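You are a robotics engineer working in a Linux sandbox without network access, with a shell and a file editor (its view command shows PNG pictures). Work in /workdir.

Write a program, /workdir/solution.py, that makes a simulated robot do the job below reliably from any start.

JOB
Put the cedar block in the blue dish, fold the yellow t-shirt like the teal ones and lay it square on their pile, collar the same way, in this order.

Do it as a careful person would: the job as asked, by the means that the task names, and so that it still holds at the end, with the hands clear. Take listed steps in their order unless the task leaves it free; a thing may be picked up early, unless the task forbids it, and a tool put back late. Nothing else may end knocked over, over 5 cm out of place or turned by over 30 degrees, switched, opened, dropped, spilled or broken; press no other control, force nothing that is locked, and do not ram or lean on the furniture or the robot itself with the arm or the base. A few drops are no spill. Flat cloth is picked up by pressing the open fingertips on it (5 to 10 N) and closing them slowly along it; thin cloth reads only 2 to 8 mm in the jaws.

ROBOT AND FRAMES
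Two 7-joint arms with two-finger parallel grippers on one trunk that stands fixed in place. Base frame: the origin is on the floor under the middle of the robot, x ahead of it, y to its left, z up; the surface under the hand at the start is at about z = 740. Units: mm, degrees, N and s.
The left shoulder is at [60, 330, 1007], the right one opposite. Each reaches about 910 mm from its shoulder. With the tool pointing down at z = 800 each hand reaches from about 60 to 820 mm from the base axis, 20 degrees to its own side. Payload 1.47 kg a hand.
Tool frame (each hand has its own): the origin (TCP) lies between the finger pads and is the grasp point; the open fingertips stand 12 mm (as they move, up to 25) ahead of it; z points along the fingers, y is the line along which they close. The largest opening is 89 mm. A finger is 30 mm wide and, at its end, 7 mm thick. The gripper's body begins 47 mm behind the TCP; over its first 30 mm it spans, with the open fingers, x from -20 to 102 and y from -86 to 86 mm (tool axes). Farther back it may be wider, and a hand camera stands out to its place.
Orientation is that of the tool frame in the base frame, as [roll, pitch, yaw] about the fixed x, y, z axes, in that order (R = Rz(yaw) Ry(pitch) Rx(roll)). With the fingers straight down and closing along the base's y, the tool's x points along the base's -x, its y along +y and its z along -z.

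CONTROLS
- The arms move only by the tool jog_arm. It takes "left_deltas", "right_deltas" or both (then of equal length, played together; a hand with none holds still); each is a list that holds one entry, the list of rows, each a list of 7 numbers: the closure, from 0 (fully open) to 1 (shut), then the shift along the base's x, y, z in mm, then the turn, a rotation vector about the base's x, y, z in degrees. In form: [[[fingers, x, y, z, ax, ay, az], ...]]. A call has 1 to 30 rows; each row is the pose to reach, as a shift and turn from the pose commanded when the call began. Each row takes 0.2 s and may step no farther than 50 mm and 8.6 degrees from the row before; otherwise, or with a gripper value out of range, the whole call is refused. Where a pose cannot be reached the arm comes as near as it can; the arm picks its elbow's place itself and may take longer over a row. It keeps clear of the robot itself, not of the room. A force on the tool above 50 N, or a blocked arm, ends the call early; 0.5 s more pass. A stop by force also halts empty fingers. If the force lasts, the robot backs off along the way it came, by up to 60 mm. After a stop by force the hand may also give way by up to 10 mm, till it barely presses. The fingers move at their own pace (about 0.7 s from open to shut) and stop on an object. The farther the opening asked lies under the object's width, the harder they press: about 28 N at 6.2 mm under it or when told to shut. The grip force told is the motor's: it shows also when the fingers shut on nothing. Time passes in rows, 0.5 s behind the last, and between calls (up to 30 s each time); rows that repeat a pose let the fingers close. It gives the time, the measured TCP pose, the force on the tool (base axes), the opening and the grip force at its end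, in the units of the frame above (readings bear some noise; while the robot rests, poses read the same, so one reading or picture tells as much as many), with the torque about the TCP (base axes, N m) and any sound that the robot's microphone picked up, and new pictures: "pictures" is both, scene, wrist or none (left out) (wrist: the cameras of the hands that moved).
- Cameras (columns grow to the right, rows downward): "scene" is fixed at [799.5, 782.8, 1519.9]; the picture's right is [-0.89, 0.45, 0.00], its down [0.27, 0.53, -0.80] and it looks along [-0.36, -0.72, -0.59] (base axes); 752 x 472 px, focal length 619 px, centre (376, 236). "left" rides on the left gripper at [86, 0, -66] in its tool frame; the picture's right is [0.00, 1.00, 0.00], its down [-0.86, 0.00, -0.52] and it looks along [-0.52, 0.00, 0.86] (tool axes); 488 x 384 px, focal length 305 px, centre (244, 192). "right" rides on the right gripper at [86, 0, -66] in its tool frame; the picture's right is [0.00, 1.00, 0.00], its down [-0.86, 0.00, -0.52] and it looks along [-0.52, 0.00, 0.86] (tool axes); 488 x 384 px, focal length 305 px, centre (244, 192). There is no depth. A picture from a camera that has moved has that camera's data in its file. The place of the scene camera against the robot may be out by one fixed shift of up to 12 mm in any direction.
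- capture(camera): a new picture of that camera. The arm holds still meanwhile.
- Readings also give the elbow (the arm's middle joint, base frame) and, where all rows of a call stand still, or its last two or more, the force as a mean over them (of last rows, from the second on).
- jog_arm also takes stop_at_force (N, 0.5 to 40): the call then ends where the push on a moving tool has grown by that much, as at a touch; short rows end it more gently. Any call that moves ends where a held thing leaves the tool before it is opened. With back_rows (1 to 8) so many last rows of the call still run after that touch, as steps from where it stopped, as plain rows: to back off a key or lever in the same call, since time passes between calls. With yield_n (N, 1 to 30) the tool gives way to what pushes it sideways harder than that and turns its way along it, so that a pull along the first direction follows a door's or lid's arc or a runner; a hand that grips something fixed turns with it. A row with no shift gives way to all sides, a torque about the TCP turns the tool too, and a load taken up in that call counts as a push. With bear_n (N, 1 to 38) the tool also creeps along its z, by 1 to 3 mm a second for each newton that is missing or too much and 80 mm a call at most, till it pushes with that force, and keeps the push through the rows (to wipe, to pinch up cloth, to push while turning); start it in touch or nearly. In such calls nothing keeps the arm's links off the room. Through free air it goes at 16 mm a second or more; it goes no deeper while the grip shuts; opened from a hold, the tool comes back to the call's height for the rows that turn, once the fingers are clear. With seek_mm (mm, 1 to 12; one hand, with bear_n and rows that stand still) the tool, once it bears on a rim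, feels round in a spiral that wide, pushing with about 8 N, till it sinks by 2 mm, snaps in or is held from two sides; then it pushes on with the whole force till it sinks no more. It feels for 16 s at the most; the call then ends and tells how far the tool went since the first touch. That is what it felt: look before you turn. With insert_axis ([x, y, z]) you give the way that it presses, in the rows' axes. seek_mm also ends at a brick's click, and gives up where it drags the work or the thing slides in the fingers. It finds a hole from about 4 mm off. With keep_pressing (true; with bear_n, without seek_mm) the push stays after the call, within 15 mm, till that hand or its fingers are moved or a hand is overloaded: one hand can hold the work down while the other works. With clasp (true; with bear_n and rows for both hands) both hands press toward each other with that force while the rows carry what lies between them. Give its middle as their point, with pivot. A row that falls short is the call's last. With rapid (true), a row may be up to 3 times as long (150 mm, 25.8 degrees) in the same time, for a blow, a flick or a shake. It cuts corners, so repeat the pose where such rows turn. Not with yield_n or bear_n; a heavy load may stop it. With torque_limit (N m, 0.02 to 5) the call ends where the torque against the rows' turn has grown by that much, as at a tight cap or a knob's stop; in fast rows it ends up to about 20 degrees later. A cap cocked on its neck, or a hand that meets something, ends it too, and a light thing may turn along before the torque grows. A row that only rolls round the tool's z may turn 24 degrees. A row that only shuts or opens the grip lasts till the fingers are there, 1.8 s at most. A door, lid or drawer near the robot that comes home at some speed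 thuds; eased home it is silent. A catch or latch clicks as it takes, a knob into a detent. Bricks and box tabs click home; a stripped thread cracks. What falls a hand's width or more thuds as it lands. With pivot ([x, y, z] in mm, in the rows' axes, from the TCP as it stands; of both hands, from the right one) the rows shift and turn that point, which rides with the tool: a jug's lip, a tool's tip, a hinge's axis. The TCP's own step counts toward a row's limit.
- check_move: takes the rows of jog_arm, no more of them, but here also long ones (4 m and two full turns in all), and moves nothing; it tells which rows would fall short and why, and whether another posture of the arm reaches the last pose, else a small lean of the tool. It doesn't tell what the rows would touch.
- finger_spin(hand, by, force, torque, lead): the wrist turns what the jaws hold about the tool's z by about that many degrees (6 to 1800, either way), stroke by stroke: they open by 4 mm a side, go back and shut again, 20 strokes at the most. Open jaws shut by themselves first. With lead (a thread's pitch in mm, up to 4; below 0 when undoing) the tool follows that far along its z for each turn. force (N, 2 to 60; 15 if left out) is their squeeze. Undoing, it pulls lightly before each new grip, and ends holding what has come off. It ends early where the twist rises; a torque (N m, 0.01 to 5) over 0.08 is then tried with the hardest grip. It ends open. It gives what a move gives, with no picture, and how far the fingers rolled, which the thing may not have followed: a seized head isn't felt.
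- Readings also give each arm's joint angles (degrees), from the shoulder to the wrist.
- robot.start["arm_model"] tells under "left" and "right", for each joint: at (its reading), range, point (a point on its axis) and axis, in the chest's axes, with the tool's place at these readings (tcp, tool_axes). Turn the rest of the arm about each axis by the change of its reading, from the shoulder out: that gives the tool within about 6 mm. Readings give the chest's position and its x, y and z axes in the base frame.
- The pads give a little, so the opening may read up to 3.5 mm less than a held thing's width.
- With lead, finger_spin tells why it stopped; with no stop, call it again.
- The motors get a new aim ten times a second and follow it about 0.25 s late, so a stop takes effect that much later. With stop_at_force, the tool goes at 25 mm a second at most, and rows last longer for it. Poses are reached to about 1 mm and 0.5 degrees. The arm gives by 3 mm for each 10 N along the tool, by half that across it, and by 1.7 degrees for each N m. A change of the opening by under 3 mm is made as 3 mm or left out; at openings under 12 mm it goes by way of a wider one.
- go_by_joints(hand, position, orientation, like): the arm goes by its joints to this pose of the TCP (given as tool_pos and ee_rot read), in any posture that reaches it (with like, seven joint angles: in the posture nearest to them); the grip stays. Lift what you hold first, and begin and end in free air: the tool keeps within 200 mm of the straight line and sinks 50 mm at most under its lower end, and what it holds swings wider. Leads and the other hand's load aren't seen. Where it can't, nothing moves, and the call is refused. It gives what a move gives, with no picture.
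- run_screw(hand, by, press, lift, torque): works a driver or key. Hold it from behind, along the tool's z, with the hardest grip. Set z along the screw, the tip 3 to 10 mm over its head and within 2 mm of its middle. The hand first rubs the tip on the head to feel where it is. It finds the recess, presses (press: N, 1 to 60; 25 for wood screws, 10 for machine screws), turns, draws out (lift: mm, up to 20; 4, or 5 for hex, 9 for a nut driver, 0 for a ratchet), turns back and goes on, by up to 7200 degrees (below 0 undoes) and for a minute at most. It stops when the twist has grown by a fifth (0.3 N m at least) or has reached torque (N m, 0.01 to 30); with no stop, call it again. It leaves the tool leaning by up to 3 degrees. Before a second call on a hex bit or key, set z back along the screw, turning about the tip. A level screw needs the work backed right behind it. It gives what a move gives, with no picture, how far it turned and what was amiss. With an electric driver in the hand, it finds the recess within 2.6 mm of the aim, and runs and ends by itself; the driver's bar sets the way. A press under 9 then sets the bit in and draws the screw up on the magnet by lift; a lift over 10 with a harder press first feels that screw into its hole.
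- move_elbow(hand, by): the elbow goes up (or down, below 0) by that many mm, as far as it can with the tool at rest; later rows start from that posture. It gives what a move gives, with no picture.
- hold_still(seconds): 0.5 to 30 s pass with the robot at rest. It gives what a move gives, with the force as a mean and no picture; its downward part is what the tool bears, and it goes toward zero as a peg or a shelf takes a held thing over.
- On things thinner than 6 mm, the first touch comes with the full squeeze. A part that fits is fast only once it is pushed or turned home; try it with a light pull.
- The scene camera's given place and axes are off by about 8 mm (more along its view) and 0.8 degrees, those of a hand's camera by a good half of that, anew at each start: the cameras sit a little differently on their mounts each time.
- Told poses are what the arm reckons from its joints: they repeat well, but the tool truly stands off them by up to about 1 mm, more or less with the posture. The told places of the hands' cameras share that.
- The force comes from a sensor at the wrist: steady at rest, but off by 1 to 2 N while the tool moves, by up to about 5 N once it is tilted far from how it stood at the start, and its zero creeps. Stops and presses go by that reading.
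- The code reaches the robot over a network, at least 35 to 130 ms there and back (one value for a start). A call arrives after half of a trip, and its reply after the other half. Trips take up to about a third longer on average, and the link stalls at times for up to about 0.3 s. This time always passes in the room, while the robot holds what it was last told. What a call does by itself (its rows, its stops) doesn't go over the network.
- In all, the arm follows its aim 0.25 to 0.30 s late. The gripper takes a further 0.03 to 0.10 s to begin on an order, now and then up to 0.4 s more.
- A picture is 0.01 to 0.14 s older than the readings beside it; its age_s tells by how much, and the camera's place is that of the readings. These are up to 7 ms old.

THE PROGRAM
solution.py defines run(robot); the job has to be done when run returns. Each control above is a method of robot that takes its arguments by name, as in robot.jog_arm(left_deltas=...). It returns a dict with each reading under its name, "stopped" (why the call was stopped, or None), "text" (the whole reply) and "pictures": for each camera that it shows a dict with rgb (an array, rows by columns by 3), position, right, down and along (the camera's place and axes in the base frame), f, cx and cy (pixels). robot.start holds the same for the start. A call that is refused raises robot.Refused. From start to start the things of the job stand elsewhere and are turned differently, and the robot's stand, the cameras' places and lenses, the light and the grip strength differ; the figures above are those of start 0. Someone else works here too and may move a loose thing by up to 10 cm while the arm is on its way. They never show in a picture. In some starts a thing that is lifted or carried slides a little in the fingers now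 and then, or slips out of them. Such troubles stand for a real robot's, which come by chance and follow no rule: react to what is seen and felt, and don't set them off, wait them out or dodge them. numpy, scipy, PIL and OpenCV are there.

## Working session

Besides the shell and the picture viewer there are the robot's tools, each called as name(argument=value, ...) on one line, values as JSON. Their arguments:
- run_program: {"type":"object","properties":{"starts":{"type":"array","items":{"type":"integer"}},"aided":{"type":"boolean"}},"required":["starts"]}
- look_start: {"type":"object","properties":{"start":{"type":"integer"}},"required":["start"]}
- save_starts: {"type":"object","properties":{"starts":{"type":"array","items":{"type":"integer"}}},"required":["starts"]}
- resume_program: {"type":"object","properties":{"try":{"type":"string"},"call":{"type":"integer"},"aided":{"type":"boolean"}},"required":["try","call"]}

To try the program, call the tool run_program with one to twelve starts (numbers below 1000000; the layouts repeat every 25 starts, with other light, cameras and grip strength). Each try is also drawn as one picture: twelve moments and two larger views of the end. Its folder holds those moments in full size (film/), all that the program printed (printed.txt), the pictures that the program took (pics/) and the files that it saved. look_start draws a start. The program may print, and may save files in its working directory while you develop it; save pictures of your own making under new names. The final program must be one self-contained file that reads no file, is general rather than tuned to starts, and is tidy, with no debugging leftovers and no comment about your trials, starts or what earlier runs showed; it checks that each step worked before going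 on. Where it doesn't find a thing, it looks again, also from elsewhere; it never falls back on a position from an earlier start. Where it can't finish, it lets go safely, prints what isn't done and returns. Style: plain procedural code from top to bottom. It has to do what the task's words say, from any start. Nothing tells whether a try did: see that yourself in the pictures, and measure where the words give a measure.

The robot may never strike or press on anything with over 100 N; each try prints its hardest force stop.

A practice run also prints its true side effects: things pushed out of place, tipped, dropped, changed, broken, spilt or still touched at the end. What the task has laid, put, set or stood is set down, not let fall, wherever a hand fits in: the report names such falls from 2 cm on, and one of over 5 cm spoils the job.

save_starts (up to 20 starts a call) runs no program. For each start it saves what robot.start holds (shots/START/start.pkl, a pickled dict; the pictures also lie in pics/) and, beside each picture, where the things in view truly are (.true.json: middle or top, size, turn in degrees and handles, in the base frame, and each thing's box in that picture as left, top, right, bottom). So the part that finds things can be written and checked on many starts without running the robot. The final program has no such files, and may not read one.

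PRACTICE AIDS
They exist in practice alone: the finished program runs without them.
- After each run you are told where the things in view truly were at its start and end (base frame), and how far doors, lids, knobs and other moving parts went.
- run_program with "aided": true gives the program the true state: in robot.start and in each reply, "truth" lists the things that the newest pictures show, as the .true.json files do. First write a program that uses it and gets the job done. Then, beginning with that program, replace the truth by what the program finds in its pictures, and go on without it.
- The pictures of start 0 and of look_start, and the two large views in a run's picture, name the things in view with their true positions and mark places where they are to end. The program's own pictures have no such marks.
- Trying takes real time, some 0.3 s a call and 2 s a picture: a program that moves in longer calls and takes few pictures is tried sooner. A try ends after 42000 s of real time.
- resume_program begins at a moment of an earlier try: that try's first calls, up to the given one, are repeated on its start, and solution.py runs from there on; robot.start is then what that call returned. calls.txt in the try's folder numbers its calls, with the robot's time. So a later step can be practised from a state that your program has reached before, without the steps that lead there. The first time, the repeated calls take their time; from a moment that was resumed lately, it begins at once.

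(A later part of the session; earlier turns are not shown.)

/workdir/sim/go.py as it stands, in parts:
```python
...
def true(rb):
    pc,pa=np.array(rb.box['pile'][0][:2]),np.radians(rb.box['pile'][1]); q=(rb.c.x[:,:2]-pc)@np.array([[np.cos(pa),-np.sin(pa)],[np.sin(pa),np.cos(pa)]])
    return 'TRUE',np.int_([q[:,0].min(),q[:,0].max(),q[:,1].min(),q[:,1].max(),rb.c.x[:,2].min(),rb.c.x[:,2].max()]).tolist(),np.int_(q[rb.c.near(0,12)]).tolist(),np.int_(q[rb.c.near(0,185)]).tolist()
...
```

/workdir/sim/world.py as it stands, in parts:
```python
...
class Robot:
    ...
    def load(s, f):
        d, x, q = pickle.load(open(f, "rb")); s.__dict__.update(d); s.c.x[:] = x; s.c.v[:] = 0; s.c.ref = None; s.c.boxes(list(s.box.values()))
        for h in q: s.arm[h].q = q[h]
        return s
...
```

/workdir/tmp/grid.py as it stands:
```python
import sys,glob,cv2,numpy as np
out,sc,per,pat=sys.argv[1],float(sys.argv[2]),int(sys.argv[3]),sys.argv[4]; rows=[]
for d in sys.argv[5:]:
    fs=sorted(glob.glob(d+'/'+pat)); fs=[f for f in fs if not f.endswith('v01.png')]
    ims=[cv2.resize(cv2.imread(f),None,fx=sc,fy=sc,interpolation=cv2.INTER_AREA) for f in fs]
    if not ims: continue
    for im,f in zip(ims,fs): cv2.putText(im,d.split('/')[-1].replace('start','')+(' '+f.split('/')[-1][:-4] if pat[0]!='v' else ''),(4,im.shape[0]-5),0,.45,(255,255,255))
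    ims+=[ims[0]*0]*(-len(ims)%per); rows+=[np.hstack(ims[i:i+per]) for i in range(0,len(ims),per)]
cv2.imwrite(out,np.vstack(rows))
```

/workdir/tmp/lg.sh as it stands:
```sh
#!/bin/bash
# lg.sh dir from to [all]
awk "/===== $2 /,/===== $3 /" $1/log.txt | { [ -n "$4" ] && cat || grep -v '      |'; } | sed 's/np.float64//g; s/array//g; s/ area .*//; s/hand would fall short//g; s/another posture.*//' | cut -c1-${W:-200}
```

```bash
cd /workdir; sed -n 760,1191p dev/core.py; cat dev/hooks.py
```

```text
def lay_out(grasps, drop, plan, span=0):
    """Lift the pinched cloth, draw it taut (to span at most) and lay it down; tells whether the hands kept hold of it."""
    log("plan", *plan) #D
    held = hold_of(grasps)
    lift, _ = lay_stops(held, drop, plan)
    move(lift + lift[-1:] * 2)
    if holds(grasps) and span > 2 * held[2][min(grasps)]["left"] + 10:
        reply = move(lay_stops(spanning(held, span), drop, plan)[0][-1:], step=10, stop_at_force=4)
        reached = length(held_point("left", grasps["left"]["tip"]) - held_point("right", grasps["right"]["tip"]))
        log("taut", round(2 * held[2]["left"]["left"]), round(reached), round(span), bool(reply["stopped"])) #D
        held = spanning(held, reached - 8 * bool(reply["stopped"]))
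    glance("hang") #D
    stops = lay_stops(held, drop, plan)[1]
    if move(stops, step=42)["stopped"]:
        move(stops[-1:])
    kept = holds(grasps)
    _, finish, heading, sense, run = plan
    room.update(let_go_at={h: held_point(h, g["tip"]) for h, g in grasps.items()}, sense=sense, laid=run - SWEEP / 2,
                shirt_y=shifted(finish, heading, sense * drop / 2)[1])
    let_go(list(grasps))
    return kept


def pinch_pair(picks, leaning=()):
    """Pinches for the two hands' picks, with the jaws square to their line or else leaning to the hand's own shoulder."""
    line = azimuth(picks[0][0] - picks[1][0])
    return {h: grasp_at(h, spot, inward, azimuth(spot - SHOULDER[h][:2]) - 20 * np.sign(SHOULDER[h][1]), False, 30) if h in leaning
            else grasp_at(h, spot, inward, line) for h, (spot, inward, _) in zip(HANDS, picks)}


def pinches_in_reach(picks):
    near = HANDS[int(picks[1][0][0] < picks[0][0][0])]
    styles = (pinch_pair(picks, leaning) for leaning in ((), (near,), HANDS))
    return next((grasps for grasps in styles if can_reach(approach(grasps))), None)


def hangs(name, picks, following, bias=0, lead=None, face=0, drop=None, least_run=None, stretch=25):
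    """The ways to lift the shirt at two picks, each (spot, inward azimuth, point of the pattern), and to lay it afresh.

    following costs the next pinches, given a function that puts points of the pattern on the table. The face that is
    uppermost toward lead stays so if face is positive and goes under if it is negative; its size tells how much that
    matters.
    """
    ways = []
    for left, right in (picks, picks[::-1]):
        awkward = pair_cost(left[0], right[0])
        if awkward > 300:
            continue
        span = max(length(left[0] - right[0]), length(left[2] - right[2]) * (stretch > 0))
        held = spanning(hold_of(pinch_pair((left, right))), span)
        body = np.column_stack(hanging(SHEET, left[2], right[2]))
        depth = drop or body[:, 1].max()
        body = np.unique(np.round(body / 70), axis=0) * 70
        sense = 1 if lead is None else int(np.sign(local(lead, *held[:2])[0] * (face or 1)))
        plans = plan_lays(held, depth, least_run or depth + 10, body, lambda spot: following(lambda point: spot(*hanging(point, left[2], right[2]))),
                          {sense: 0, -sense: abs(face)} if abs(face) < 500 else {sense: 0}, name in ("shoulders", "hem"))
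        order = (left, right)
        ways += [dict(cost=bias + awkward / 2 + plan[0], name=name, picks=order, span=span, stretch=stretch, drop=depth, plan=plan) for plan in plans]
    return ways


def hang(ways):
    """Carry out the cheapest of the ways that the arms can do. Gives its name or "lost", or None if there is none."""
    ways, pinches, tried = sorted((way for way in ways if way["cost"] < 400), key=lambda way: way["cost"]), {}, []
    if ways:
        both_ready()
    for way in ways:
        picks, plan = way["picks"], way["plan"]
        if any(other["picks"] is picks and other["plan"][2:4] == plan[2:4] and other["plan"][4] < plan[4] + 80 for other in tried):
            continue
        if id(picks) not in pinches:
            pinches[id(picks)] = pinches_in_reach(picks)
        grasps = pinches[id(picks)]
        if not grasps:
            continue
        log(way["name"], "cost", round(way["cost"]), "drop", round(way["drop"]), [p[2].round() for p in picks], plan) #D
        if can_reach(approach(grasps) + sum(lay_stops(spanning(hold_of(grasps), way["span"]), way["drop"], plan), [])):
            room["held_by"] = [pick[2] for pick in picks]
            span = (way["span"] + way["stretch"]) * (way["stretch"] > 0)
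            return way["name"] if pinch(grasps) and lay_out(grasps, way["drop"], plan, span) else "lost"
        tried.append(way)
        if len(tried) == 16:
            break
    return None


# ---------------------------------------------------------------- opening the shirt

def either_hand(a, b):
    return np.minimum(pair_cost(a, b), pair_cost(b, a))


def inset(point):
    """Where the pattern is pinched for this corner."""
    return point + 24 * unit(azimuth(MIDDLE - point))


def lay_strand(grasps, drop):
    """Trail the shirt from one hand over the table, so that both ends of the strand can be pinched."""
    def next_cost(spot):
        if drop < DIAGONAL:
            return pinch_cost("right", spot(0, drop), 0) + pinch_cost("right", spot(0, drop / 2), 0)
        return sum(either_hand(spot(0, 20), spot(left, drop - 30)) for left in (-45, 45)) / 2
    body = np.array([(side * (30 + 12 * k), drop * k / 6) for k in range(7) for side in (1, 0, -1)])
    plan = plan_lays(hold_of(grasps), drop, drop, body, next_cost, {1: 0, -1: 0})[0]
    return "strand" if lay_out(grasps, drop, plan) else "lost"


def draw_out_heap(heap):
    """Grasp the top of the heap and trail it over the table: a corner comes to lie at the far end."""
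    grasp = grasp_at("right", GRID[heap].mean(0), 0, 0)
    take_turn("right")
    move([{"right": (np.array([*grasp["spot"], TABLE + height]), attitude(grasp["yaw"], grasp["tilt"]), OPEN)} for height in (180, 68)])
    grip(["right"], 0)
    return lay_strand({"right": grasp}, 320) if holds(["right"]) else "lost"


def draw_out_corner(shirt, away_from):
    """Hang the shirt from the corner that lies farthest from a point: the opposite one comes to lie at the far end."""
    place, outward, _ = max(corners(shirt), key=lambda c: length(c[0] - away_from) + 100 * c[2]
                            - pinch_cost("right", shifted(c[0], c[1], -22), c[1]))
    grasps = {"right": grasp_at("right", shifted(place, outward, -22), outward + 180, outward)}
    take_turn("right")
    return lay_strand(grasps, DIAGONAL) if pinch(grasps) else "lost"


def hang_by_diagonal(shirt):
    """Take both ends of a strand that runs from a shoulder to a hem corner: this bares the other shoulder."""
    found = corners(shirt)
    near = min(found, key=lambda c: length(c[0] - room["let_go_at"]["right"]))
    far = max(found, key=lambda c: length(c[0] - near[0]))
    log("strand", near, far, length(far[0] - near[0])) #D
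    if length(far[0] - near[0]) < .8 * DIAGONAL:
        return None
    picks = [(shifted(place, outward, -22), outward + 180, inset(point))
             for (place, outward, _), point in ((near, SHOULDER_SEAM * MIRROR), (far, HEM))]

    def following(put):
        ends = [put(pick[2]) for pick in picks]
        return sum(np.minimum(*(either_hand(put(inset(corner)), end) for end in ends)) for corner in (SHOULDER_SEAM, HEM * MIRROR)) / 2
    return hang(hangs("diagonal", picks, following, drop=320, least_run=300, stretch=45))


def recognise(view, shirt):
    """Fit the pattern, doubled over the line between the hands that laid it, to the shirt's outline and its print.

    Gives the fit's score, up to 1, and a function that puts points of the pattern on the table.
    """
    left, right = (room["let_go_at"][h] for h in HANDS)
    middle, heading, sense = (left + right) / 2, azimuth(left - right) - 90, room["sense"]

    def put(points, a, b, sunk):
        along, depth = hanging(points, a, b)
        return shifted(middle, heading, sense * np.clip(depth - sunk, -10, room["laid"] + 20), along)
    depths, alongs = np.meshgrid(np.arange(-100, room["laid"], 5.), np.arange(-400, 400, 5.), indexing="ij")
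    window = shifted(middle, heading, sense * depths, alongs)
    on_table = at_points(room["inside"], window) > 0
    seen = at_points(shirt, window) & on_table
    white = GRID[pale(view, .28) & ndi.binary_erosion(shirt, iterations=5)]
    rim, fits = inset(RIM), []
    for a in rim[rim[:, 1] > -1]:
        for b in rim[abs(length(rim - a) - min(length(left - right), 490) - 15) < 40]:
            along, across = local(OUTLINE, (a + b) / 2, azimuth(a - b))
            meant = sum(length(abs(point) - abs(aim)) < 5 for point, aim in zip((a, b), room["held_by"]))
            at_hem = sum(length(abs(point) - inset(HEM)) < 5 for point in (a, b))
            for sunk in (0, 25, 50, 80, 120):
                drawn = np.zeros(seen.shape, "u1")
                for side in (1, -1):
                    cv2.fillPoly(drawn, [np.int32(np.column_stack([along + 400, side * across - sunk + 100]) / 5 + .5)], 1)
                drawn[:17] = 0
                astray = length(put(np.array([PRINT_DEPTH - 10, 0]), a, b, sunk) - white.mean(0)) if len(white) > 200 else 0
                overlap = (drawn & seen).sum() / ((drawn & on_table) | seen).sum()
                fits.append((overlap - np.clip(astray - 40, 0, 150) / 1000 + (.03 * at_hem if length(left - right) > 420 else .03 * meant), a, b, sunk))
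    score, *fit = max(fits, key=lambda fit: fit[0])
    log("fit", score, *[np.round(v) for v in fit]) #D
    sketch(lambda points: put(points, *fit)) #D
    room["held_by"] = fit[:2]
    return score, lambda points: put(points, *fit)


def is_bare(point):
    """Tells whether no other layer of the shirt comes near this point of the pattern, the way it was laid."""
    along, depth = hanging(np.vstack([point, SHEET[length(SHEET - point) > 120]]), *room["held_by"])
    return np.hypot(along[1:] - along[0], depth[1:] - depth[0]).min() > 40 and depth[0] < room["laid"]


def pick_at(shirt, put, point):
    """The pick for a corner of the pattern, if that lies at the shirt's edge and no other layer comes near it."""
    place = put(point)
    if not is_bare(point) or at_points(room["inside"], place) < 0:
        return None
    if abs(point[0] - SHOULDER_SEAM[0]) < 1:
        edge = GRID[shirt & ~ndi.binary_erosion(shirt)]
    else:
        edge = np.array([corner[0] for corner in corners(shirt)])
    seen = edge[length(edge - place).argmin()]
    inward = azimuth(GRID[shirt & (length(GRID - seen) < 55)].mean(0) - seen)
    log("pick", point, place.round(), seen) #D
    return (shifted(seen, inward, 24), inward, inset(point)) if length(seen - place) < 75 else None


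def opening_hangs(shirt, put, chest_up, face):
    """The ways to hang the shirt from the two ends of one of its four sides, so that it lies open with its chest up."""
    def following(put):
        again = np.minimum(*(either_hand(put(inset(corner)), put(inset(corner * MIRROR))) for corner in (HEM, SHOULDER_SEAM)))
        sun = put(np.array([PRINT_DEPTH - 50, 0]))
        unseen = 2 * np.maximum(0, 40 - at_points(room["inside"], sun)) + np.clip(70 - at_points(room["from_pile"], sun), 0, 70) / 2
        return np.minimum(1.5 * either_hand(put(WAIST), put(WAIST * MIRROR)) + unseen, 100 + again) + again / 3
    picks = {(name, side): pick_at(shirt, put, corner * [1, side])
             for name, corner in (("shoulder", SHOULDER_SEAM), ("cuff", CUFF), ("hem", HEM)) for side in (1, -1)}
    sides = [("shoulders", ("shoulder", 1), ("shoulder", -1), 0, 350), ("hem", ("hem", 1), ("hem", -1), 10, 460)]
    sides += [("side", ("shoulder" if picks["shoulder", side] else "cuff", side), ("hem", side), 15, None) for side in (1, -1)]
    return [way for name, a, b, bias, least_run in sides if picks[a] and picks[b]
            for way in hangs(name, [picks[a], picks[b]], following, bias, put(np.array([PRINT_DEPTH, 0])), face if chest_up else -face, least_run=least_run)]


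# ---------------------------------------------------------------- folding

def on_chest(chest, depth, left=0):
    """Where a point of the pattern lies, going by the print."""
    centre, heading, shear = chest
    return shifted(centre, heading, PRINT_DEPTH - depth, left + shear * max(0, PRINT_DEPTH - depth))


def chest_is_flat(shirt, chest):
    """Tells whether the shirt covers the whole outline of its chest, and nothing lies beyond the collar."""
    collar, heading = on_chest(chest, 0), chest[1]
    shares = (cover(shirt, collar, heading, (-215, -70), (-125, 125)), cover(shirt, collar, heading, (-70, -40), (-95, 95)),
              1 - cover(shirt, collar, heading, (30, 60), (-170, 170)))
    log("chest", np.round(shares, 2)) #D
    return min(shares) > .93


def reach_of(shirt, origin, heading, half_width):
    """How far the shirt reaches from origin along heading, within a strip of that half width."""
    ahead, left = local(GRID[shirt], origin, heading)
    return np.median([ahead[abs(left - middle) < 8].max(initial=0) for middle in np.linspace(-half_width, half_width, 9)])


def drape_ways(spots_of, heading, depths, sides=(1, -1)):
    """The ways to take the halved shirt by a side fold, at these depths: (cost, side, each hand's spot).

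    spots_of puts a point of the pattern on the table. The first hand takes the collar end.
    """
    centre, pile_heading = room["pile"]
    ways = []
    for side in sides:
        for order in (HANDS, HANDS[::-1]):
            spots = {h: spots_of(depth, side * SIDE_FOLD) for h, depth in zip(order, depths)}
            cost = sum(pinch_cost(h, spots[h], heading, False) for h in HANDS)
            for hand, depth in zip(order, depths):
                cost = cost + sum(carry_cost(hand, shifted(centre, pile_heading, FOLD_DEPTH / 2 - depth, side * offset),
                                             room["pile_top"] + height) for offset, height in DRAPE) / 3
            square = 90 if order[0] == "right" else -90
            ways.append((cost + (wrap(heading + square) / 55) ** 4 + ((pile_heading + square) / 70) ** 4, side, spots))
    return ways


def drape_cost(put):
    """How awkward it would be to take the halved shirt to the pile from where put has it."""
    top = put(np.array([0, 0]))
    heading = azimuth(top - put(np.array([FOLD_DEPTH, 0])))[0]
    ways = drape_ways(lambda depth, left: shifted(top, heading, -depth, left), heading, (56, FOLD_DEPTH - 20))
    costs = np.array([way[0] for way in ways])
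    return costs.min(0) + np.minimum(costs.reshape(2, 2, -1).min(1).max(0), 60) / 2


def halving_hangs(shirt, chest, least_width):
    """The ways to lift the shirt by both sides of its waist and to lay it down with the lower half under the chest."""
    heading = chest[1]
    waist = on_chest(chest, min(FOLD_DEPTH, PRINT_DEPTH + reach_of(shirt, chest[0], heading + 180, 120) - 18))
    edges = {side: min(reach_of(shirt, waist, heading + 90 * side, 15), HALF_WIDTH + 3) for side in (1, -1)}
    log("waist", waist.round(), edges) #D
    if min(edges.values()) < least_width:
        return []
    picks = [(shifted(waist, heading, 0, side * (edge - 20)), heading - 90 * side, np.array([FOLD_DEPTH, side * (edge - 20)]))
             for side, edge in edges.items()]
    return hangs("halved", picks, drape_cost, 0, on_chest(chest, 0), 1000, least_run=FOLD_DEPTH + 50, stretch=0)


def halved_sides(shirt, chest):
    """If the shirt is as long as a folded one, the sides at which its hem shows beside the shoulder."""
    collar, heading = on_chest(chest, 0), chest[1]
    size = sum(reach_of(shirt, chest[0], heading + turn, 90) for turn in (0, 180))
    hem = {side: cover(shirt, collar, heading, (-42, -34), sorted((side * 140, side * 155))) for side in (1, -1)}
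    log("halved", size, hem) #D
    return [side for side in hem if hem[side] > .7 and abs(size - FOLDED[0] - 2) < 16]


def lay_on_pile(shirt, chest, sides):
    """Lift the halved shirt by one side fold and drape it on the pile in an S, which folds both sides under."""
    heading = chest[1]
    fold = PRINT_DEPTH + reach_of(shirt, chest[0], heading + 180, 90)
    depths = np.array([56, fold - 20])
    both_ready()
    centre, pile_heading = room["pile"]
    for cost, side, spots in sorted(drape_ways(lambda *point: on_chest(chest, *point), heading, depths, sides), key=lambda way: way[0]):
        log("drape way", round(cost), side, list(spots)) #D
        if cost > 400:
            break
        (first, second), inward = spots, heading - 90 * side
        grasps = {first: grasp_at(first, spots[first], inward, heading, False)}
        grasps[second] = grasp_at(second, spots[second], inward, heading, False, min(24 + max(0, grasps[first]["tilt"]), 50))

        def stops(lean):
            middle, held_heading, hold = hold_of(grasps, -2, lean)
            turned = held_heading + wrap(pile_heading - azimuth(spots[first] - spots[second]))
            way = [(shifted(centre, pile_heading, fold / 2 + 3 - depths.mean(), side * offset), turned, room["pile_top"] + height) for offset, height in DRAPE]
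            return ([holding(hold, shifted(middle, inward, 15), held_heading, TABLE + 170)]
                    + swing(hold, (shifted(middle, inward, 45), held_heading, TABLE + 390), way[0]), [holding(hold, *stop) for stop in way[1:]])
        lean = next((lean for lean in (0, 10, 20) if can_reach(approach(grasps) + sum(stops(lean), []))), None)
        if lean is None:
            continue
        if not pinch(grasps):
            return "lost"
        lift, drape = stops(lean)
        move(lift + lift[-1:] * 4)
        glance("over pile") #D
        if not holds(HANDS):
            return set_down(grasps)
        move(drape, step=36)
        glance("draped") #D
        let_go(HANDS)
        room["shirt_y"] = centre[1]
        return "piled"
    return None


def set_down(grasps):
    """After a slip, lay the shirt on the table with the hand that still holds it."""
    for hand in HANDS:
        if holds([hand]):
            make_room_for(hand)
            lay_strand({hand: dict(grasps[hand], spot=held_point(hand, grasps[hand]["tip"]))}, 450)
    return "lost"


def look_at_pile():
    """A picture from straight above the pile."""
    centre, heading = room["pile"]
    hand = HANDS[int(centre[1] < 0)]
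    make_room_for(hand)
    return list(photos([{hand: camera_pose([*centre - 30 * unit(heading), 1230], 0, heading)}]).values())


def lies_square():
    """Tells whether the shirt lies folded on the pile: chest up, collar the same way, its edges at the pile's."""
    shots = look_at_pile()
    centre, heading = room["pile"]
    view = top_view(shots, room["pile_top"] + 15)
    shirt = patches(view, YELLOW)[0]
    chest = find_print(view, shirt)
    edges = np.array([reach_of(shirt, centre, heading + turn, 75) for turn in (0, 90, 180, 270)])
    sticking_out = np.array([local(GRID[shirt], centre, heading + turn)[0].max(initial=0) for turn in (0, 90, 180, 270)]) - edges
    filled = cover(shirt, centre, heading, (15 - edges[2], edges[0] - 25), (15 - edges[3], edges[1] - 15))
    off = edges - np.tile(FOLDED, 2) / 2
    log("on pile", "off", off.round(), "out", sticking_out.round(), round(filled, 2), chest and np.round([*local(chest[0], *room["pile"]), wrap(chest[1] - heading)])) #D
    packet(shots) #D
    return (chest is not None and abs(wrap(chest[1] - heading)) < 9 and abs(local(chest[0], centre, heading)[1] - (off[1] - off[3]) / 2) < 18
            and abs(off - 2).max() < 18 and abs(off[:2] + off[2:] - 1).max() < 16 and (sticking_out < [17, 14, 14, 14]).all() and filled > .98)


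def find_shirt(shots):
    view = top_view(shots, room["shirt_z"])
    shirt = patches(view, YELLOW, -70)[0]
    unseen = ndi.binary_dilation(shirt, iterations=3) & (view[..., 2] == 0) & (room["inside"] > 45)
    return (shots, view, shirt) if area(shirt) > 15000 and unseen.sum() < 40 else None


def next_step(steps, shots, view, shirt):
    """Do the most advanced step that the shirt's state allows, and tell which one it was."""
    last, step = steps[-1], None
    if last == "heap":
        return draw_out_heap(patches(top_view(shots, TABLE + 50), YELLOW)[0])
    if last == "strand":
        return hang_by_diagonal(shirt) or draw_out_corner(shirt, room["let_go_at"]["right"])
    chest = find_print(view, shirt)
    if last == "halved":
        if chest and chest_is_flat(shirt, chest):
            sides = halved_sides(shirt, chest)
            step = (sides and lay_on_pile(shirt, chest, sides)) or (steps[-2] != "halved" and hang(halving_hangs(shirt, chest, 130)))
    elif last not in ("lost", "piled"):
        score, put = recognise(view, shirt)
        tries = steps[::-1].index("diagonal")
        if score > .68 and chest and tries and all(is_bare(WAIST * [1, side]) for side in (1, -1)):
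            step = hang(halving_hangs(shirt, chest, 145 if tries < 2 else 125))
        if score > .68 and tries < 4 and not step:
            chest_up = area(pale(view, .28) & ndi.binary_erosion(shirt, iterations=6)) > 1000
            step = hang(opening_hangs(shirt, put, chest_up, 150 if tries else 25))
    return step or draw_out_corner(shirt, GRID[shirt].mean(0))


def fold_shirt():
    steps = ["heap"]
    steps = resumed(steps) #D
    for _ in range(MOST_STEPS):
        y = room["shirt_y"]
        room["shirt_z"] = room["pile_top"] + 12 if steps[-1] == "piled" else TABLE + 5
        seen = search(find_shirt, [(y,), (y - 200,), (y + 200,), (y, 560), (-700,), (300,)])
        if seen is None:
            return False
        room["shirt_y"] = GRID[seen[2]].mean(0)[1]
        map_pile(seen[0])
        show(steps, seen[0], seen[2]) #D
        steps.append(next_step(steps, *seen))
        if steps[-1] == "piled" and lies_square():
            return True
    return False


def run(robot):
    arms.update(robot=robot, **{h: {"gap": OPEN, "mount": np.zeros(2)} for h in HANDS})
    room.update(pile_top=TABLE + 41, dish=np.array([500, 250]))
    note(robot.start)
    if not resume(robot): #R
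        unfold_arms()
        calibrate_cameras()
        if not search(map_table, [(-30, 420), (300, 420), (-600, 420)]):
            print("The table was not found: nothing is done.")
            return
        if not put_block_in_dish():
            print("The block is not in the dish, and the shirt is not folded.")
            return
        y = room["dish"][1] - 260
        if not search(map_pile, [(y,), (y - 250,), (y + 250,), (y, 560)]):
            print("The pile was not found: the shirt is not folded.")
            return
        room["shirt_y"] = room["work_y"] = room["pile"][0][1] - 380
    if not fold_shirt():
        print("The shirt does not lie folded on the pile.")
    finish() #D
import pickle, time
T0 = time.time()
DEV = dict(t=0, pics=[], truth=None, n=0, calls=0)
def log(*a):
    with open("log.txt", "a") as f: print("%5.1f" % DEV["t"], *[np.round(x, 2) if isinstance(x, float) else x for x in a], file=f)
def heard(r):
    DEV["t"] = r.get("time_s", DEV["t"]); DEV["calls"] += 1
    if r.get("truth"): DEV["truth"] = r["truth"]
    if "left_tool_pos" in r or "right_tool_pos" in r:
        log("      |", *["%s %s w%.1f f%s q%s" % (h[0], np.round(r[h + "_tool_pos"]).astype(int).tolist(), r[h + "_grip_width"], np.round(r[h + "_contact_force"]).astype(int).tolist(), np.round(r[h + "_joint angles"]).astype(int).tolist()) for h in HANDS if h + "_tool_pos" in r], r.get("stopped") or "", "W%d" % (time.time() - T0))
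def keep(hand, shot, reply): DEV["pics"].append((DEV["t"], hand, dict(shot), reply.get("truth")))
def glance(name):
    p = arms["robot"].capture(camera="scene")["pictures"]["scene"]
    cv2.imwrite("g%02d_%s.png" % (DEV["n"], name.replace(" ", "_")), p["rgb"][..., ::-1])
def show(steps, shots, shirt):
    DEV["n"] += 1; v = top_view(shots, TABLE + 5 if steps[-1] != "piled" else room["pile_top"] + 8)
    im = np.clip(cv2.cvtColor(v, cv2.COLOR_HSV2BGR) * 190, 0, 255).astype("u1"); ij = lambda p: tuple(int(x) for x in ((np.array(p[:2]) - GRID[0, 0]) / CELL)[::-1])
    for c in corners(shirt): cv2.circle(im, ij(c[0]), 2, (0, 0, 255), -1)
    T = [t for t in DEV["truth"] or [] if "own_corners" in t]
    if T:
        for p, col in zip(T[0]["own_corners"] + [T[0]["neck"]], [(255, 0, 0), (255, 255, 0), (0, 255, 0), (255, 0, 255), (255, 255, 255)]): cv2.circle(im, ij(p), 4, col, 1)
    c = ij([room["front"] + 270, GRID[shirt].mean(0)[1]]); DEV["c"] = np.array(c); im = cv2.getRectSubPix(im, (380, 330), c)[::-1, ::-1].copy()
    cv2.putText(im, "%d %s t=%d" % (DEV["n"], steps[-1], DEV["t"]), (4, 14), 0, .5, (0, 255, 255)); cv2.imwrite("v%02d.png" % DEV["n"], im)
    log("=====", DEV["n"], steps, "area", area(shirt), T, "wall", round(time.time() - T0))
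    pickle.dump(dict(steps=list(steps), shots=[dict(s, rgb=s["rgb"].astype("f2")) for s in shots], truth=T, room={k: (v.astype("f2") if np.ndim(v) == 2 else v) if isinstance(v, np.ndarray) else v for k, v in room.items() if k != "shots"},
                     arms={h: {k: arms[h][k] for k in ("grey", "mount")} for h in HANDS}, t=DEV["t"]), open("s%02d.pkl" % DEV["n"], "wb"))
def sketch(put):
    im = cv2.imread("v%02d.png" % DEV["n"]); c = DEV["c"]; dense = np.vstack([np.linspace(p, q, 20) for p, q in zip(OUTLINE, np.roll(OUTLINE, -1, 0))])
    cv2.polylines(im, [np.int32(np.array([189.5, 164.5]) - (((put(dense) - GRID[0, 0]) / CELL)[:, ::-1] - c))], True, (0, 0, 255), 1); cv2.imwrite("v%02d.png" % DEV["n"], im)
def packet(shots):
    DEV["n"] += 1; (c, h), z = room["pile"], room["pile_top"] + 10; s = shots[0]; P = shifted(c, h, *np.meshgrid(np.arange(165, -165, -1.), np.arange(190, -190, -1.), indexing="ij"))
    ray = np.dstack([P, np.full(P.shape[:2], z)]) - s["position"]; u, v = ((s[k] - .5 + s["f"] * (ray @ s[a]) / (ray @ s["along"])).astype("f4") for k, a in (("cx", "right"), ("cy", "down")))
    im = np.clip(cv2.remap(s["rgb"].astype("f4"), u, v, cv2.INTER_CUBIC)[..., ::-1] * 190, 0, 255).astype("u1").copy(); a, b = (room["pile_size"] / 2).astype(int)
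    cv2.rectangle(im, (190 - b, 165 - a), (190 + b, 165 + a), (0, 0, 255), 1); cv2.putText(im, "%d piled t=%d" % (DEV["n"], DEV["t"]), (4, 14), 0, .5, (0, 0, 255)); cv2.imwrite("v%02d.png" % DEV["n"], im)
    T = [t for t in DEV["truth"] or [] if "own_corners" in t]; log("=====", DEV["n"], "packet area", T)
    pickle.dump(dict(steps=["piled"], shots=[dict(s, rgb=s["rgb"].astype("f2"))], truth=T, room={k: (v.astype("f2") if np.ndim(v) == 2 else v) if isinstance(v, np.ndarray) else v for k, v in room.items()}, t=DEV["t"]), open("s%02d.pkl" % DEV["n"], "wb"))
def resume(robot): return False
def resumed(steps): return steps
def finish(): log("end", DEV["truth"])
```

```bash
cd /workdir; cat sim/sweep.sh; cat sim/go.py; sed -n 1,80p sim/world.py; ls tmp | head -80; ls runs
```

```text
#!/bin/bash
# sweep.sh TAG "opts" k...
T=$1; O=$2; shift 2; cd /workdir/sim; rm -f ../tmp/$T.txt
printf '%s\n' "$@" | OMP_NUM_THREADS=1 OPENBLAS_NUM_THREADS=1 xargs -P 2 -I{} sh -c "timeout 900 python3 go.py $T {} $O >> ../tmp/$T.txt 2>&1"
echo done >> ../tmp/$T.txt
"""go.py tag k[:seed] ... : run dev/core.py in the local simulator"""
import sys, os, glob, time, traceback
sys.path.insert(0,'/workdir/sim'); from world import *
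def true(rb):
    pc,pa=np.array(rb.box['pile'][0][:2]),np.radians(rb.box['pile'][1]); q=(rb.c.x[:,:2]-pc)@np.array([[np.cos(pa),-np.sin(pa)],[np.sin(pa),np.cos(pa)]])
    return 'TRUE',np.int_([q[:,0].min(),q[:,0].max(),q[:,1].min(),q[:,1].max(),rb.c.x[:,2].min(),rb.c.x[:,2].max()]).tolist(),np.int_(q[rb.c.near(0,12)]).tolist(),np.int_(q[rb.c.near(0,185)]).tolist()
tag=sys.argv[1]; src=open('/workdir/dev/core.py').read(); opts=[a for a in sys.argv[2:] if '=' in a]
for a in sys.argv[2:]:
    if '=' in a: continue
    k,seed=(list(map(int,a.split(':')))+[0])[:2]; d=f'/workdir/tmp/{tag}/{k}_{seed}'; os.makedirs(d,exist_ok=True); os.chdir(d)
    for f in glob.glob('*'): os.remove(f)
    t0=time.time(); rb=Robot(k,seed,verbose=False,lb=[15,12,18][seed%3]); rb.film=None; g={}; exec(compile(src,'core.py','exec'),g)
    g['FOLD_DEPTH']=243; g['WAIST'][0]=243; g['DRAPE'][:]=[(30, 370), (30, 340), (-140, 165), (-140, 155), (-20, 82), (55, 35), (90, 14)]
    for o in opts: exec(o,g,None) if not o.startswith('rb.') else exec(o)
    rb.warn=lambda m,rb=rb,g=g: (m.split(':')[0] not in rb.warned[-2:]) and (rb.warned.append(m.split(':')[0]),g['log']('!!',m))
    if g.get('START'):
        F=rb.F; py=PILE[k%25][1]; yc=py-(370 if py>-200 else 330); fl=True
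        rb.c.flat(np.array([F+(490 if fl else 60) if F<370 and py>-200 else F+(330 if fl else 60),yc,744.]),180 if fl else 0,1 if fl else -1); rb.quiet=0; rb.wait(1); rb.block=[np.array([*rb.box['dish'][0][:2],754.]),rb.box['dish'][1]]; rb.begin()
        g['resumed']=lambda s,g=g: (g['room'].update(laid_along=0,let_go_at={}),['flat'])[1]
    else: rb.heap().begin()
    g['log']('camerr',{h:e[0].round(1) for h,e in rb.camerr.items()})
    try: g['run'](rb)
    except Exception: traceback.print_exc()
    L=open('log.txt').read().splitlines(); st=[l for l in L if '=====' in l]
    print(a,'t',round(rb.t),'active',round(rb.active),'real',round(time.time()-t0),st and st[-1].split('area')[0][12:],[l[6:] for l in L if 'on pile' in l],true(rb),sorted(set(rb.warned)),flush=True)
    fs=sorted(glob.glob('v*.png'))
    cv2.imwrite('v99.png',cv2.resize(rb.top(np.array(rb.box['pile'][0][:2]),f=1.8),(380,330)))
    if fs: sheet([cv2.imread(f) for f in fs]+[cv2.resize(rb.top(np.array(rb.box['pile'][0][:2]),f=1.8),(380,330))],5,'all.png')
import pickle, sys, numpy as np, cv2
from scipy.spatial.transform import Rotation as Rot
from cloth import Cloth
HANDS = ("left", "right")
FRONT = [360,365,360,310,315,255,320,280,290,370,320,405,255,220,320,375,345,415,255,265,315,405,260,420,325]
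PILE = [(253,7,-76),(190,9,-91),(205,203,-57),(281,59,-114),(262,-240,-57),(222,155,-112),(268,209,-90),(302,-143,-64),(268,-3,-94),(175,83,-95),(241,83,-112),(192,81,-82),(321,-327,-114),(280,148,-114),(201,40,-107),(234,30,-59),(352,-143,-67),(300,-98,-91),(260,57,-119),(205,34,-77),(312,75,-90),(196,172,-95),(290,22,-66),(245,-45,-97),(210,58,-113)]
DISH = [(119,289,170),(224,219,-167),(213,454,-171),(209,282,176),(223,18,-157),(170,377,169),(259,479,-153),(131,169,-176),(220,228,159),(278,281,-177),(195,319,-169),(112,384,174),(136,-80,153),(113,418,-144),(109,268,161),(273,270,161),(113,-20,-179),(318,93,-179),(316,307,178),(230,269,167),(118,311,176),(232,430,180),(229,251,168),(311,240,172),(211,294,172)]
HEAP = [(624,-431),(627,-432),(630,-214),(700,-471),(674,-701),(591,-368),(688,-166),(621,-540),(696,-486),(635,-459),(729,-373),(826,-330),(565,-755),(539,-323),(592,-444),(628,-376),(673,-662),(797,-485),(633,-347),(665,-436),(676,-392),(770,-311),(549,-436),(814,-493),(678,-480)]
CAM = np.array([[0, 1, 0], [-0.857, 0, -0.515], [-0.515, 0, 0.857]]).T
def tip(w): return 25 - 13 * (w / 89) ** 2
def rodr(a, t):
    K = np.array([[0, -a[2], a[1]], [a[2], 0, -a[0]], [-a[1], a[0], 0]]); return np.eye(3) + np.sin(t) * K + (1 - np.cos(t)) * K @ K
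class Arm:
    def __init__(s, m):
        s.m = m; s.at = np.radians(m["at"]); s.lim = np.radians(m["range"]); s.pt = np.array(m["point"]) + [0, 0, 1007]
        s.ax = np.array(m["axis"]); s.ax /= np.linalg.norm(s.ax, axis=1)[:, None]; s.tcp = np.array(m["tcp"]) + [0, 0, 1007]; s.R0 = np.array(m["tool_axes"]).T; s.q = s.at.copy()
    def fk(s, q):
        R, t = np.eye(3), np.zeros(3); P, A = [], []
        for k in range(7):
            p, a = R @ s.pt[k] + t, R @ s.ax[k]; P.append(p); A.append(a); M = rodr(a, q[k] - s.at[k]); R, t = M @ R, M @ (t - p) + p
        return R @ s.tcp + t, R @ s.R0, np.array(P), np.array(A)
    def ik(s, p, R, q, n=40):
        q = q.copy(); R = R.as_matrix()
        for it in range(n):
            x, M, P, A = s.fk(q); e = np.r_[p - x, 250 * cv2.Rodrigues(R @ M.T)[0].ravel()]
            if it and np.linalg.norm(e) < .3: break
            J = np.vstack([np.cross(A, x - P).T, 250 * A.T]); room = np.minimum(q - s.lim[:, 0], s.lim[:, 1] - q)
            w = np.clip(room / .3, .02, 1); J = J * w; e *= min(1, 80 / np.linalg.norm(e))
            inv = J.T @ np.linalg.inv(J @ J.T + 30 * np.eye(6)); z = (it < 3) * (-.3 * np.sign(q - s.lim.mean(1)) * np.clip(.5 - room, 0, 1))
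            q = np.clip(q + w * (inv @ e + z - inv @ (J @ z)), s.lim[:, 0], s.lim[:, 1])
        return q, np.linalg.norm(e)
def tex():
    im = np.zeros((480, 540, 3), "u1"); im[:] = 170, 134, 62; back = im.copy(); o = np.array([270, 0])
    for t in (im, back):
        for sg in (1, -1):
            for ln in ([(155, 52), (146, 110), (150, 165), (170, 200)], [(240, 142), (201, 205)], [(0, 452), (170, 452)], [(66, 5), (45, 45 if t is im else 25), (0, 58 if t is im else 28)]):
                cv2.polylines(t, [np.int32(np.array(ln) * [sg, 1] + o)], False, (150, 115, 45), 2)
    cv2.circle(im, (270, 144), 22, (215, 205, 175), -1); im[168:186, 213:327] = 70, 95, 105; im[186:206, 213:327] = 215, 205, 175
    return im, back
class Refused(Exception): pass
class Robot:
    Refused = Refused; free = False
    def __init__(s, k, seed=0, verbose=True, **kw):
        s.rng = np.random.default_rng(seed + 100 * k); s.k = k = k % 25; s.F = F = FRONT[k]; s.c = Cloth(**kw); s.verbose = verbose
        st = pickle.load(open(f"/workdir/shots/{k}/start.pkl", "rb")); s.arm = {h: Arm(st["arm_model"][h]) for h in HANDS}; s.scene = st["pictures"]["scene"]
        px, py, pa = PILE[k]; dx, dy, da = DISH[k]
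        s.box = dict(table=((F + 287, py - 250, 720), 0, (575, 1400, 40), 3), pile=((F + px, py, 751), pa + 90, (244, 215, 60), 8), shorts=((F + 200, py - s.rng.uniform(745, 800), 738), 0, (317, 278, 36), 4),
                     wall=((F + 625, 0, 1000), 0, (100, 3000, 2000), 3), dish=((F + dx, dy, 740), da, (130, 100, 36), 4), stand=((45, 0, 715), 0, (220, 900, 50), 3))
        s.block = [np.array([F + px + 5., py + 2, 791]), pa + 10.]; s.block_in = None
        s.c.boxes(list(s.box.values())); s.tex = tex(); s.t = 0; s.active = 0; s.calls = 0; s.quiet = 1; s.film = []; s.warned = []
        s.cmd = {h: (np.array(st[h + "_tool_pos"]), Rot.from_euler("xyz", st[h + "_ee_rot"], degrees=True)) for h in HANDS}
        s.mid = dict(s.cmd); s.aim = dict(s.cmd); s.pose = dict(s.cmd); s.w = {h: 88.7 for h in HANDS}; s.wcmd = dict(s.w); s.att = {h: None for h in HANDS}
        s.force = {h: np.zeros(3) for h in HANDS}; s.press = {h: 0 for h in HANDS}; s.grab = (-45, 8, 300, 8); s.layers = 99; s.slip = 0; s.miss = 0
        s.camerr = {h: (s.rng.normal(0, 2.5, 3), Rot.from_rotvec(s.rng.normal(0, .005, 3))) for h in HANDS}; s.model = st["arm_model"]
        s.c.flat(np.array([F + 40, py - 370, 744.]))
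    def heap(s):
        c = s.c; hx, hy = HEAP[s.k]; c.flat(np.array([hx, hy, 1100.]), s.rng.uniform(0, 360), s.rng.choice([1, -1])); i = c.near(s.rng.normal(*s.grab[:2]), s.rng.normal(*s.grab[2:])); c.x[:, :2] += [hx, hy] - c.x[i, :2]
        c.x[:, 2] += s.rng.normal(0, .3, len(c.x)); c.ref = None; A = c.A; c.boxes([s.box["table"]])
        for t in range(130):
            A["AI"][:4] = i; A["AW"][0, :3] = 1, 0, 0; A["AT"][0, :3] = hx, hy, np.interp(t, [0, 60, 130], [1100, 1100, 850]); A["AV"][0] = 0; A["N"][7] = 1; c.step(40)
        A["N"][7] = 0; c.boxes(list(s.box.values())); s.quiet = 0; s.wait(1); s.t = 0; s.active = 0; return s
    def begin(s): s.start = s.reply(None, ["scene", "left", "right"]); s.start["arm_model"] = s.model; return s
    KEEP = "t active calls cmd mid aim pose w wcmd att block block_in box camerr".split()
    def save(s, f): pickle.dump(({k: getattr(s, k) for k in s.KEEP}, s.c.x.copy(), {h: a.q for h, a in s.arm.items()}), open(f, "wb"))
    def load(s, f):
        d, x, q = pickle.load(open(f, "rb")); s.__dict__.update(d); s.c.x[:] = x; s.c.v[:] = 0; s.c.ref = None; s.c.boxes(list(s.box.values()))
        for h in q: s.arm[h].q = q[h]
        return s
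    def warn(s, m):
        if m.split(":")[0] not in s.warned[-3:]:
            s.warned.append(m.split(":")[0]); print(f"   !! t={s.t:.1f} {m}", flush=True)
    def ground(s, P):
        z = np.zeros(len(P))
        for n, (c, yaw, size, r) in s.box.items():
            l = (P[:, :2] - c[:2]) @ Rot.from_euler("z", yaw, degrees=True).as_matrix()[:2, :2]
            top = c[2] + size[2] / 2 if n != "dish" else np.where((abs(l) < [56, 41]).all(1), 744, 758)
            z = np.where((abs(l) < np.array(size[:2]) / 2).all(1), np.maximum(z, top), z)
        return z
    def under(s, p):
        c = s.c; t = c.x[c.tri]; a, b, r = t[:, 1, :2] - t[:, 0, :2], t[:, 2, :2] - t[:, 0, :2], p[:2] - t[:, 0, :2]
A
B
B.txt
C
C.txt
C1.txt
C2.txt
D
D.txt
E
E.txt
F
F.txt
G
L
a.png
a1.png
a2.png
a3.png
a4.png
b.png
c.png
col.py
crops.py
e.py
e1.py
e2.py
e3.py
e4.py
geo.py
gm.py
grid.py
gsec
iktest.py
lg.sh
load.py
log.txt
lp.py
lp.txt
m0.png
m1.png
m2.png
mm.py
mont.py
o.png
o1
o2
o2.png
o3
o4
ortho.py
p1.py
p2.py
pics.pkl
rows.py
rows0.py
s1.png
s1_raw.png
s2.png
s2_raw.png
s3.png
s3_raw.png
sum.py
sw.py
t1.py
t2.py
v10.py
v11.py
v7.py
v8.py
v9.py
004_start0
005_start0
005_start1
005_start11
005_start12
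005_start2
005_start23
005_start3
005_start4
005_start5
005_start6
005_start7
005_start8
006_start0
006_start1
006_start14
006_start15
006_start20
006_start22
007_start10
007_start13
007_start2
007_start20
007_start5
007_start6
008_start0
008_start11
008_start12
008_start13
008_start16
008_start17
008_start18
008_start2
008_start21
008_start23
008_start4
008_start6
009_start0
009_start1
009_start10
009_start2
009_start20
009_start6
010_start10
011_start20
012_start0
012_start17
012_start20
012_start3
012_start8
012_start9
```

```bash
cd /workdir; cat tmp/F.txt | cut -c1-400; ls tmp/F; W=200 tmp/lg.sh tmp/F/4_0 0 1000 | tail -20; W=200 tmp/lg.sh tmp/F/12_0 0 1000 | tail; grep -h "table" runs/012_start*/log.txt runs/008_start{4,12}/log.txt 2>/dev/null | cut -c1-200
```

```text
The shirt does not lie folded on the pile.
12:2 t 61 active 2 real 15 [] [] ('TRUE', [45, 294, -510, -260, 741, 781], [201, -391], [209, -369]) []
The shirt does not lie folded on the pile.
7:2 t 272 active 96 real 104 9 ['heap', 'lost', 'strand', 'strand', 'diagonal', 'shoulders', 'strand', 'diagonal', 'shoulders']  [] ('TRUE', [-365, -136, -256, 200, 730, 774], [-136, 73], [-204, 55]) []
The shirt does not lie folded on the pile.
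16:2 t 293 active 97 real 91 9 ['heap', 'strand', 'strand', 'diagonal', 'side', 'side', 'halved', 'halved', 'strand']  [] ('TRUE', [-403, -95, -452, 49, 741, 771], [-358, -47], [-218, -154]) []
The shirt does not lie folded on the pile.
4:2 t 60 active 1 real 12 [] [] ('TRUE', [-282, -52, -527, -324, 741, 799], [-163, -407], [-149, -347]) []
The shirt does not lie folded on the pile.
17:2 t 273 active 100 real 108 9 ['heap', 'lost', 'strand', 'strand', 'diagonal', 'side', 'shoulders', 'shoulders', 'strand']  [] ('TRUE', [-309, 144, -536, -34, 679, 795], [-104, -264], [-32, -225]) []
The shirt does not lie folded on the pile.
23:2 t 279 active 102 real 108 9 ['heap', 'strand', 'strand', 'diagonal', 'shoulders', 'halved', 'halved', 'strand', 'diagonal']  [] ('TRUE', [-232, 23, -513, -15, 727, 766], [-93, -427], [-29, -298]) []
done
0_0
0_1
11_0
11_1
12_2
16_2
17_0
17_1
17_2
20_0
20_1
23_0
23_1
23_2
4_2
7_2
9_0
9_1
 16.6 table [ 360. -600.] [934. 370.]
 15.3 table [ 412. -602.] [976. 324.]
 15.0 table [ 308. -600.] [880. 420.]
 15.1 table [ 312. -600.] [884. 368.]
 15.1 table [ 308. -602.] [888. 320.]
 15.6 table [ 358.857 -608.   ] [930. 368.]awk: fatal: cannot open file `tmp/F/4_0/log.txt' for reading: No such file or directory
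awk: fatal: cannot open file `tmp/F/12_0/log.txt' for reading: No such file or directory
```

```bash
cd /workdir; grep -n -A14 "^def map_table" dev/core_r12.py; grep -n "map_table\|map_room" dev/core_r12.py; grep -h " table " tmp/F/*/log.txt; python3 - <<'E'
import json,glob
for k in (0,4,12,17):
    f=glob.glob(f'/workdir/shots/{k}/pics/*scene.true.json')[0]
    d=json.load(open(f))
    print(k,[ (t.get('name'),t.get('middle') or t.get('top'),t.get('size')) for t in (d if isinstance(d,list) else d.get('things'))])
E
```

```text
406:def map_table(shots):
407-    """Find the table's edges; tells whether it was seen."""
408-    found = blobs(pale(top_view(shots, TABLE), .12))
409-    if not found or area(found[0]) < 2e5:
410-        return False
411-    points = GRID[found[0]]
412-    low, high = np.percentile(points, .15, axis=0), np.percentile(points, 99.85, axis=0)
413-    room.update(front=low[0], back=high[0], inside=np.minimum(GRID - low, high - GRID).min(2))
414-    log("table", low, high) #D
415-    return True
416-
417-
418-def map_things(shots):
419-    """Find the pile, and how far each place on the table is from the things that stay there."""
420-    if not map_pile(shots):
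406:def map_table(shots):
1135:        if not search(map_table, [(-30, 420), (300, 420), (-600, 420)]):
 14.4 table [ 362. -608.] [932. 458.]
 14.4 table [ 360. -608.] [932. 454.]
 14.4 table [ 406. -608.] [978. 530.]
 14.4 table [ 404. -612.] [978. 528.]
 14.4 table [ 256. -592.] [830. 122.]
 14.4 table [ 346. -604.] [918. 308.]
 14.4 table [ 416. -610.] [988. 356.]
 14.4 table [ 416. -614.] [988. 352.]
 14.4 table [ 416. -626.] [994. 352.]
 14.4 table [ 314. -596.] [888. 524.]
 14.4 table [ 316. -588.] [890. 522.]
 14.4 table [ 420. -618.] [992. 404.]
 14.4 table [ 420. -614.] [998. 406.]
 14.4 table [ 420. -616.] [994. 406.]
 14.4 table [ 316. -600.] [888. 218.]
 14.4 table [ 282. -596.] [854. 310.]
 14.4 table [ 370. -602.] [950. 532.]
 14.4 table [ 370. -606.] [944. 532.]
0 [('cedar block', None, [70.0, 40.0, 20.0]), ('blue dish', [479.0, 289.0, 744.0], [82.0, 112.0]), ('yellow t-shirt', None, None), ('blue dish', None, [130.0, 100.0, 18.0])]
4 [('cedar block', None, [70.0, 40.0, 20.0]), ('blue dish', [538.0, 18.0, 744.0], [82.0, 112.0]), ('yellow t-shirt', None, None), ('blue dish', None, [130.0, 100.0, 18.0]), ('folded teal t-shirt', None, [215.0, 244.0, 21.0]), ('folded teal t-shirt', None, [215.0, 244.0, 21.0])]
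12 [('cedar block', None, [70.0, 40.0, 20.0]), ('blue dish', [391.0, -80.0, 744.0], [82.0, 112.0]), ('yellow t-shirt', None, None), ('blue dish', None, [130.0, 100.0, 18.0]), ('folded teal t-shirt', None, [215.0, 244.0, 21.0]), ('folded teal t-shirt', None, [215.0, 244.0, 21.0])]
17 [('cedar block', None, [70.0, 40.0, 20.0]), ('blue dish', [733.0, 93.0, 744.0], [82.0, 112.0]), ('yellow t-shirt', None, None)]
```

View /workdir/start0/pics/000_scene.png

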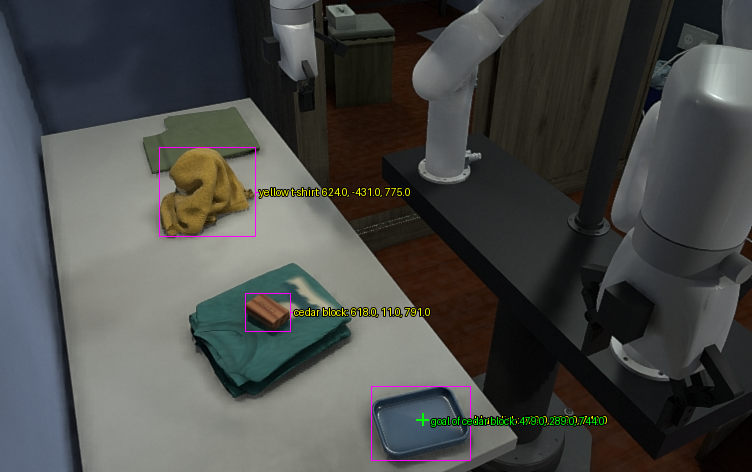

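```bash
cd /workdir; cat dev/ed.py; cat tmp/lg.sh; grep -v "^ *[0-9.]* *|" tmp/F/16_2/log.txt | sed -n '/===== 7/,/===== 9/p' | cut -c1-330; python3 tmp/grid.py tmp/a.png 0.9 5 'v[01]*.png' tmp/F/16_2 tmp/F/23_2
```

```text
class Ed:
    def __init__(s,f='/workdir/dev/core.py'): s.f=f; s.s=open(f).read()
    def __call__(s,a,b):
        assert s.s.count(a)==1,(a,s.s.count(a)); s.s=s.s.replace(a,b)
    def func(s,name,new):
        import re
        m=re.search(r'^def %s\(.*?(?=^\S|\Z)'%name,s.s,re.S|re.M)
        i=m.start(); m2=re.compile(r'^\S',re.M).search(s.s,s.s.index('\n',i)+1); j=m2.start() if m2 else len(s.s)
        s.s=s.s[:i]+(new.strip('\n')+'\n\n\n' if new else '')+s.s[j:]
    def save(s): open(s.f,'w').write(s.s)
#!/bin/bash
# lg.sh dir from to [all]
awk "/===== $2 /,/===== $3 /" $1/log.txt | { [ -n "$4" ] && cat || grep -v '      |'; } | sed 's/np.float64//g; s/array//g; s/ area .*//; s/hand would fall short//g; s/another posture.*//' | cut -c1-${W:-200}
203.9 ===== 7 ['heap', 'strand', 'strand', 'diagonal', 'side', 'side', 'halved'] area 83376.0 [{'own_corners': [[351.0, -252.0, 742.0], [537.0, -527.0, 742.0], [636.0, -483.0, 742.0], [425.0, -124.0, 742.0]], 'neck': [442.0, -383.0, 745.0]}] wall 64
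203.9 print [ 598. -286.] -147.6 sun 49 0 band [ 18. 111.] 1880 1388
203.9 chest [1. 1. 1.]
203.9 halved 224.5 {1: np.float64(1.0), -1: np.float64(1.0)}
210.5 drape way 56 -1 ['right', 'left']
210.5 check 17 left hand would fall short: row 1 by 17 q [ 32.  67.  27.  22.  -2.  97. -94.]
210.5 check 17 left hand would fall short: row 1 by 17 q [ 32.  67.  27.  22.  -2.  97. -94.]
210.5 check 17 left hand would fall short: row 1 by 17 q [ 32.  67.  27.  22.  -2.  97. -94.]
210.5 drape way 482 -1 ['left', 'right']
210.5 waist [ 616. -274.] {1: np.float64(166.86171684118173), -1: np.float64(166.45738923113046)}
217.1 check 3 every row is in reach
217.1 halved cost 79 drop 243 [array([ 243., -146.]), array([243., 147.])] (np.float64(65.38371024233479), array([ 620., -260.]), 50, -1, np.float64(336.3333333333333))
217.1 check 10 every row is in reach
217.1 pinch {'left': (array([ 537., -151.]), -55, array(0.)), 'right': (array([ 694., -398.]), -56, array(0.))}
226.0 plan 65.38 [ 620. -260.] 50 -1 336.33
237.9 print [ 621. -177.] 23.9 sun 50 -1 band [ 26. 120.] 2964 1584
237.9 pile (array([ 695.71818844, -143.29849834]), np.float64(23.892367544588893))
237.9 ===== 8 ['heap', 'strand', 'strand', 'diagonal', 'side', 'side', 'halved', 'halved'] area 82132.0 [{'own_corners': [[368.0, -280.0, 742.0], [610.0, -511.0, 742.0], [751.0, -452.0, 742.0], [458.0, -192.0, 742.0]], 'neck': [479.0, -389.0, 745.0]}] wall 73
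237.9 print [ 613. -264.] -139.4 sun 48 4 band [ 22. 102.] 1492 1340
237.9 chest [1. 1. 1.]
237.9 halved 224.08 {1: np.float64(1.0), -1: np.float64(1.0)}
244.5 drape way 74 -1 ['right', 'left']
244.5 check 17 left hand would fall short: row 1 by 10 q [ 32.  68.  27.  23.  -1.  92. -92.]
244.5 check 17 left hand would fall short: row 1 by 10 q [ 32.  68.  27.  23.  -1.  92. -92.]
244.5 check 17 left hand would fall short: row 1 by 10 q [ 32.  68.  27.  23.  -1.  92. -92.]
244.5 drape way 527 -1 ['left', 'right']
251.1 pinch {'right': (array([ 729., -450.]), -55, array(0.))}
256.3 plan 10.08 [ 380. -160.] -50 1 606.67
270.5 print [ 620. -177.] 24.4 sun 50 -1 band [ 27. 119.] 2956 1568
270.5 pile (array([ 695.06221751, -142.84837859]), np.float64(24.38312559604597))
270.5 ===== 9 ['heap', 'strand', 'strand', 'diagonal', 'side', 'side', 'halved', 'halved', 'strand'] area 64868.0 [{'own_corners': [[662.0, -536.0, 742.0], [594.0, -348.0, 742.0], [372.0, -128.0, 742.0], [598.0, -509.0, 742.0]], 'neck': [568.0, -298.0, 745.0]}] wall 83
```

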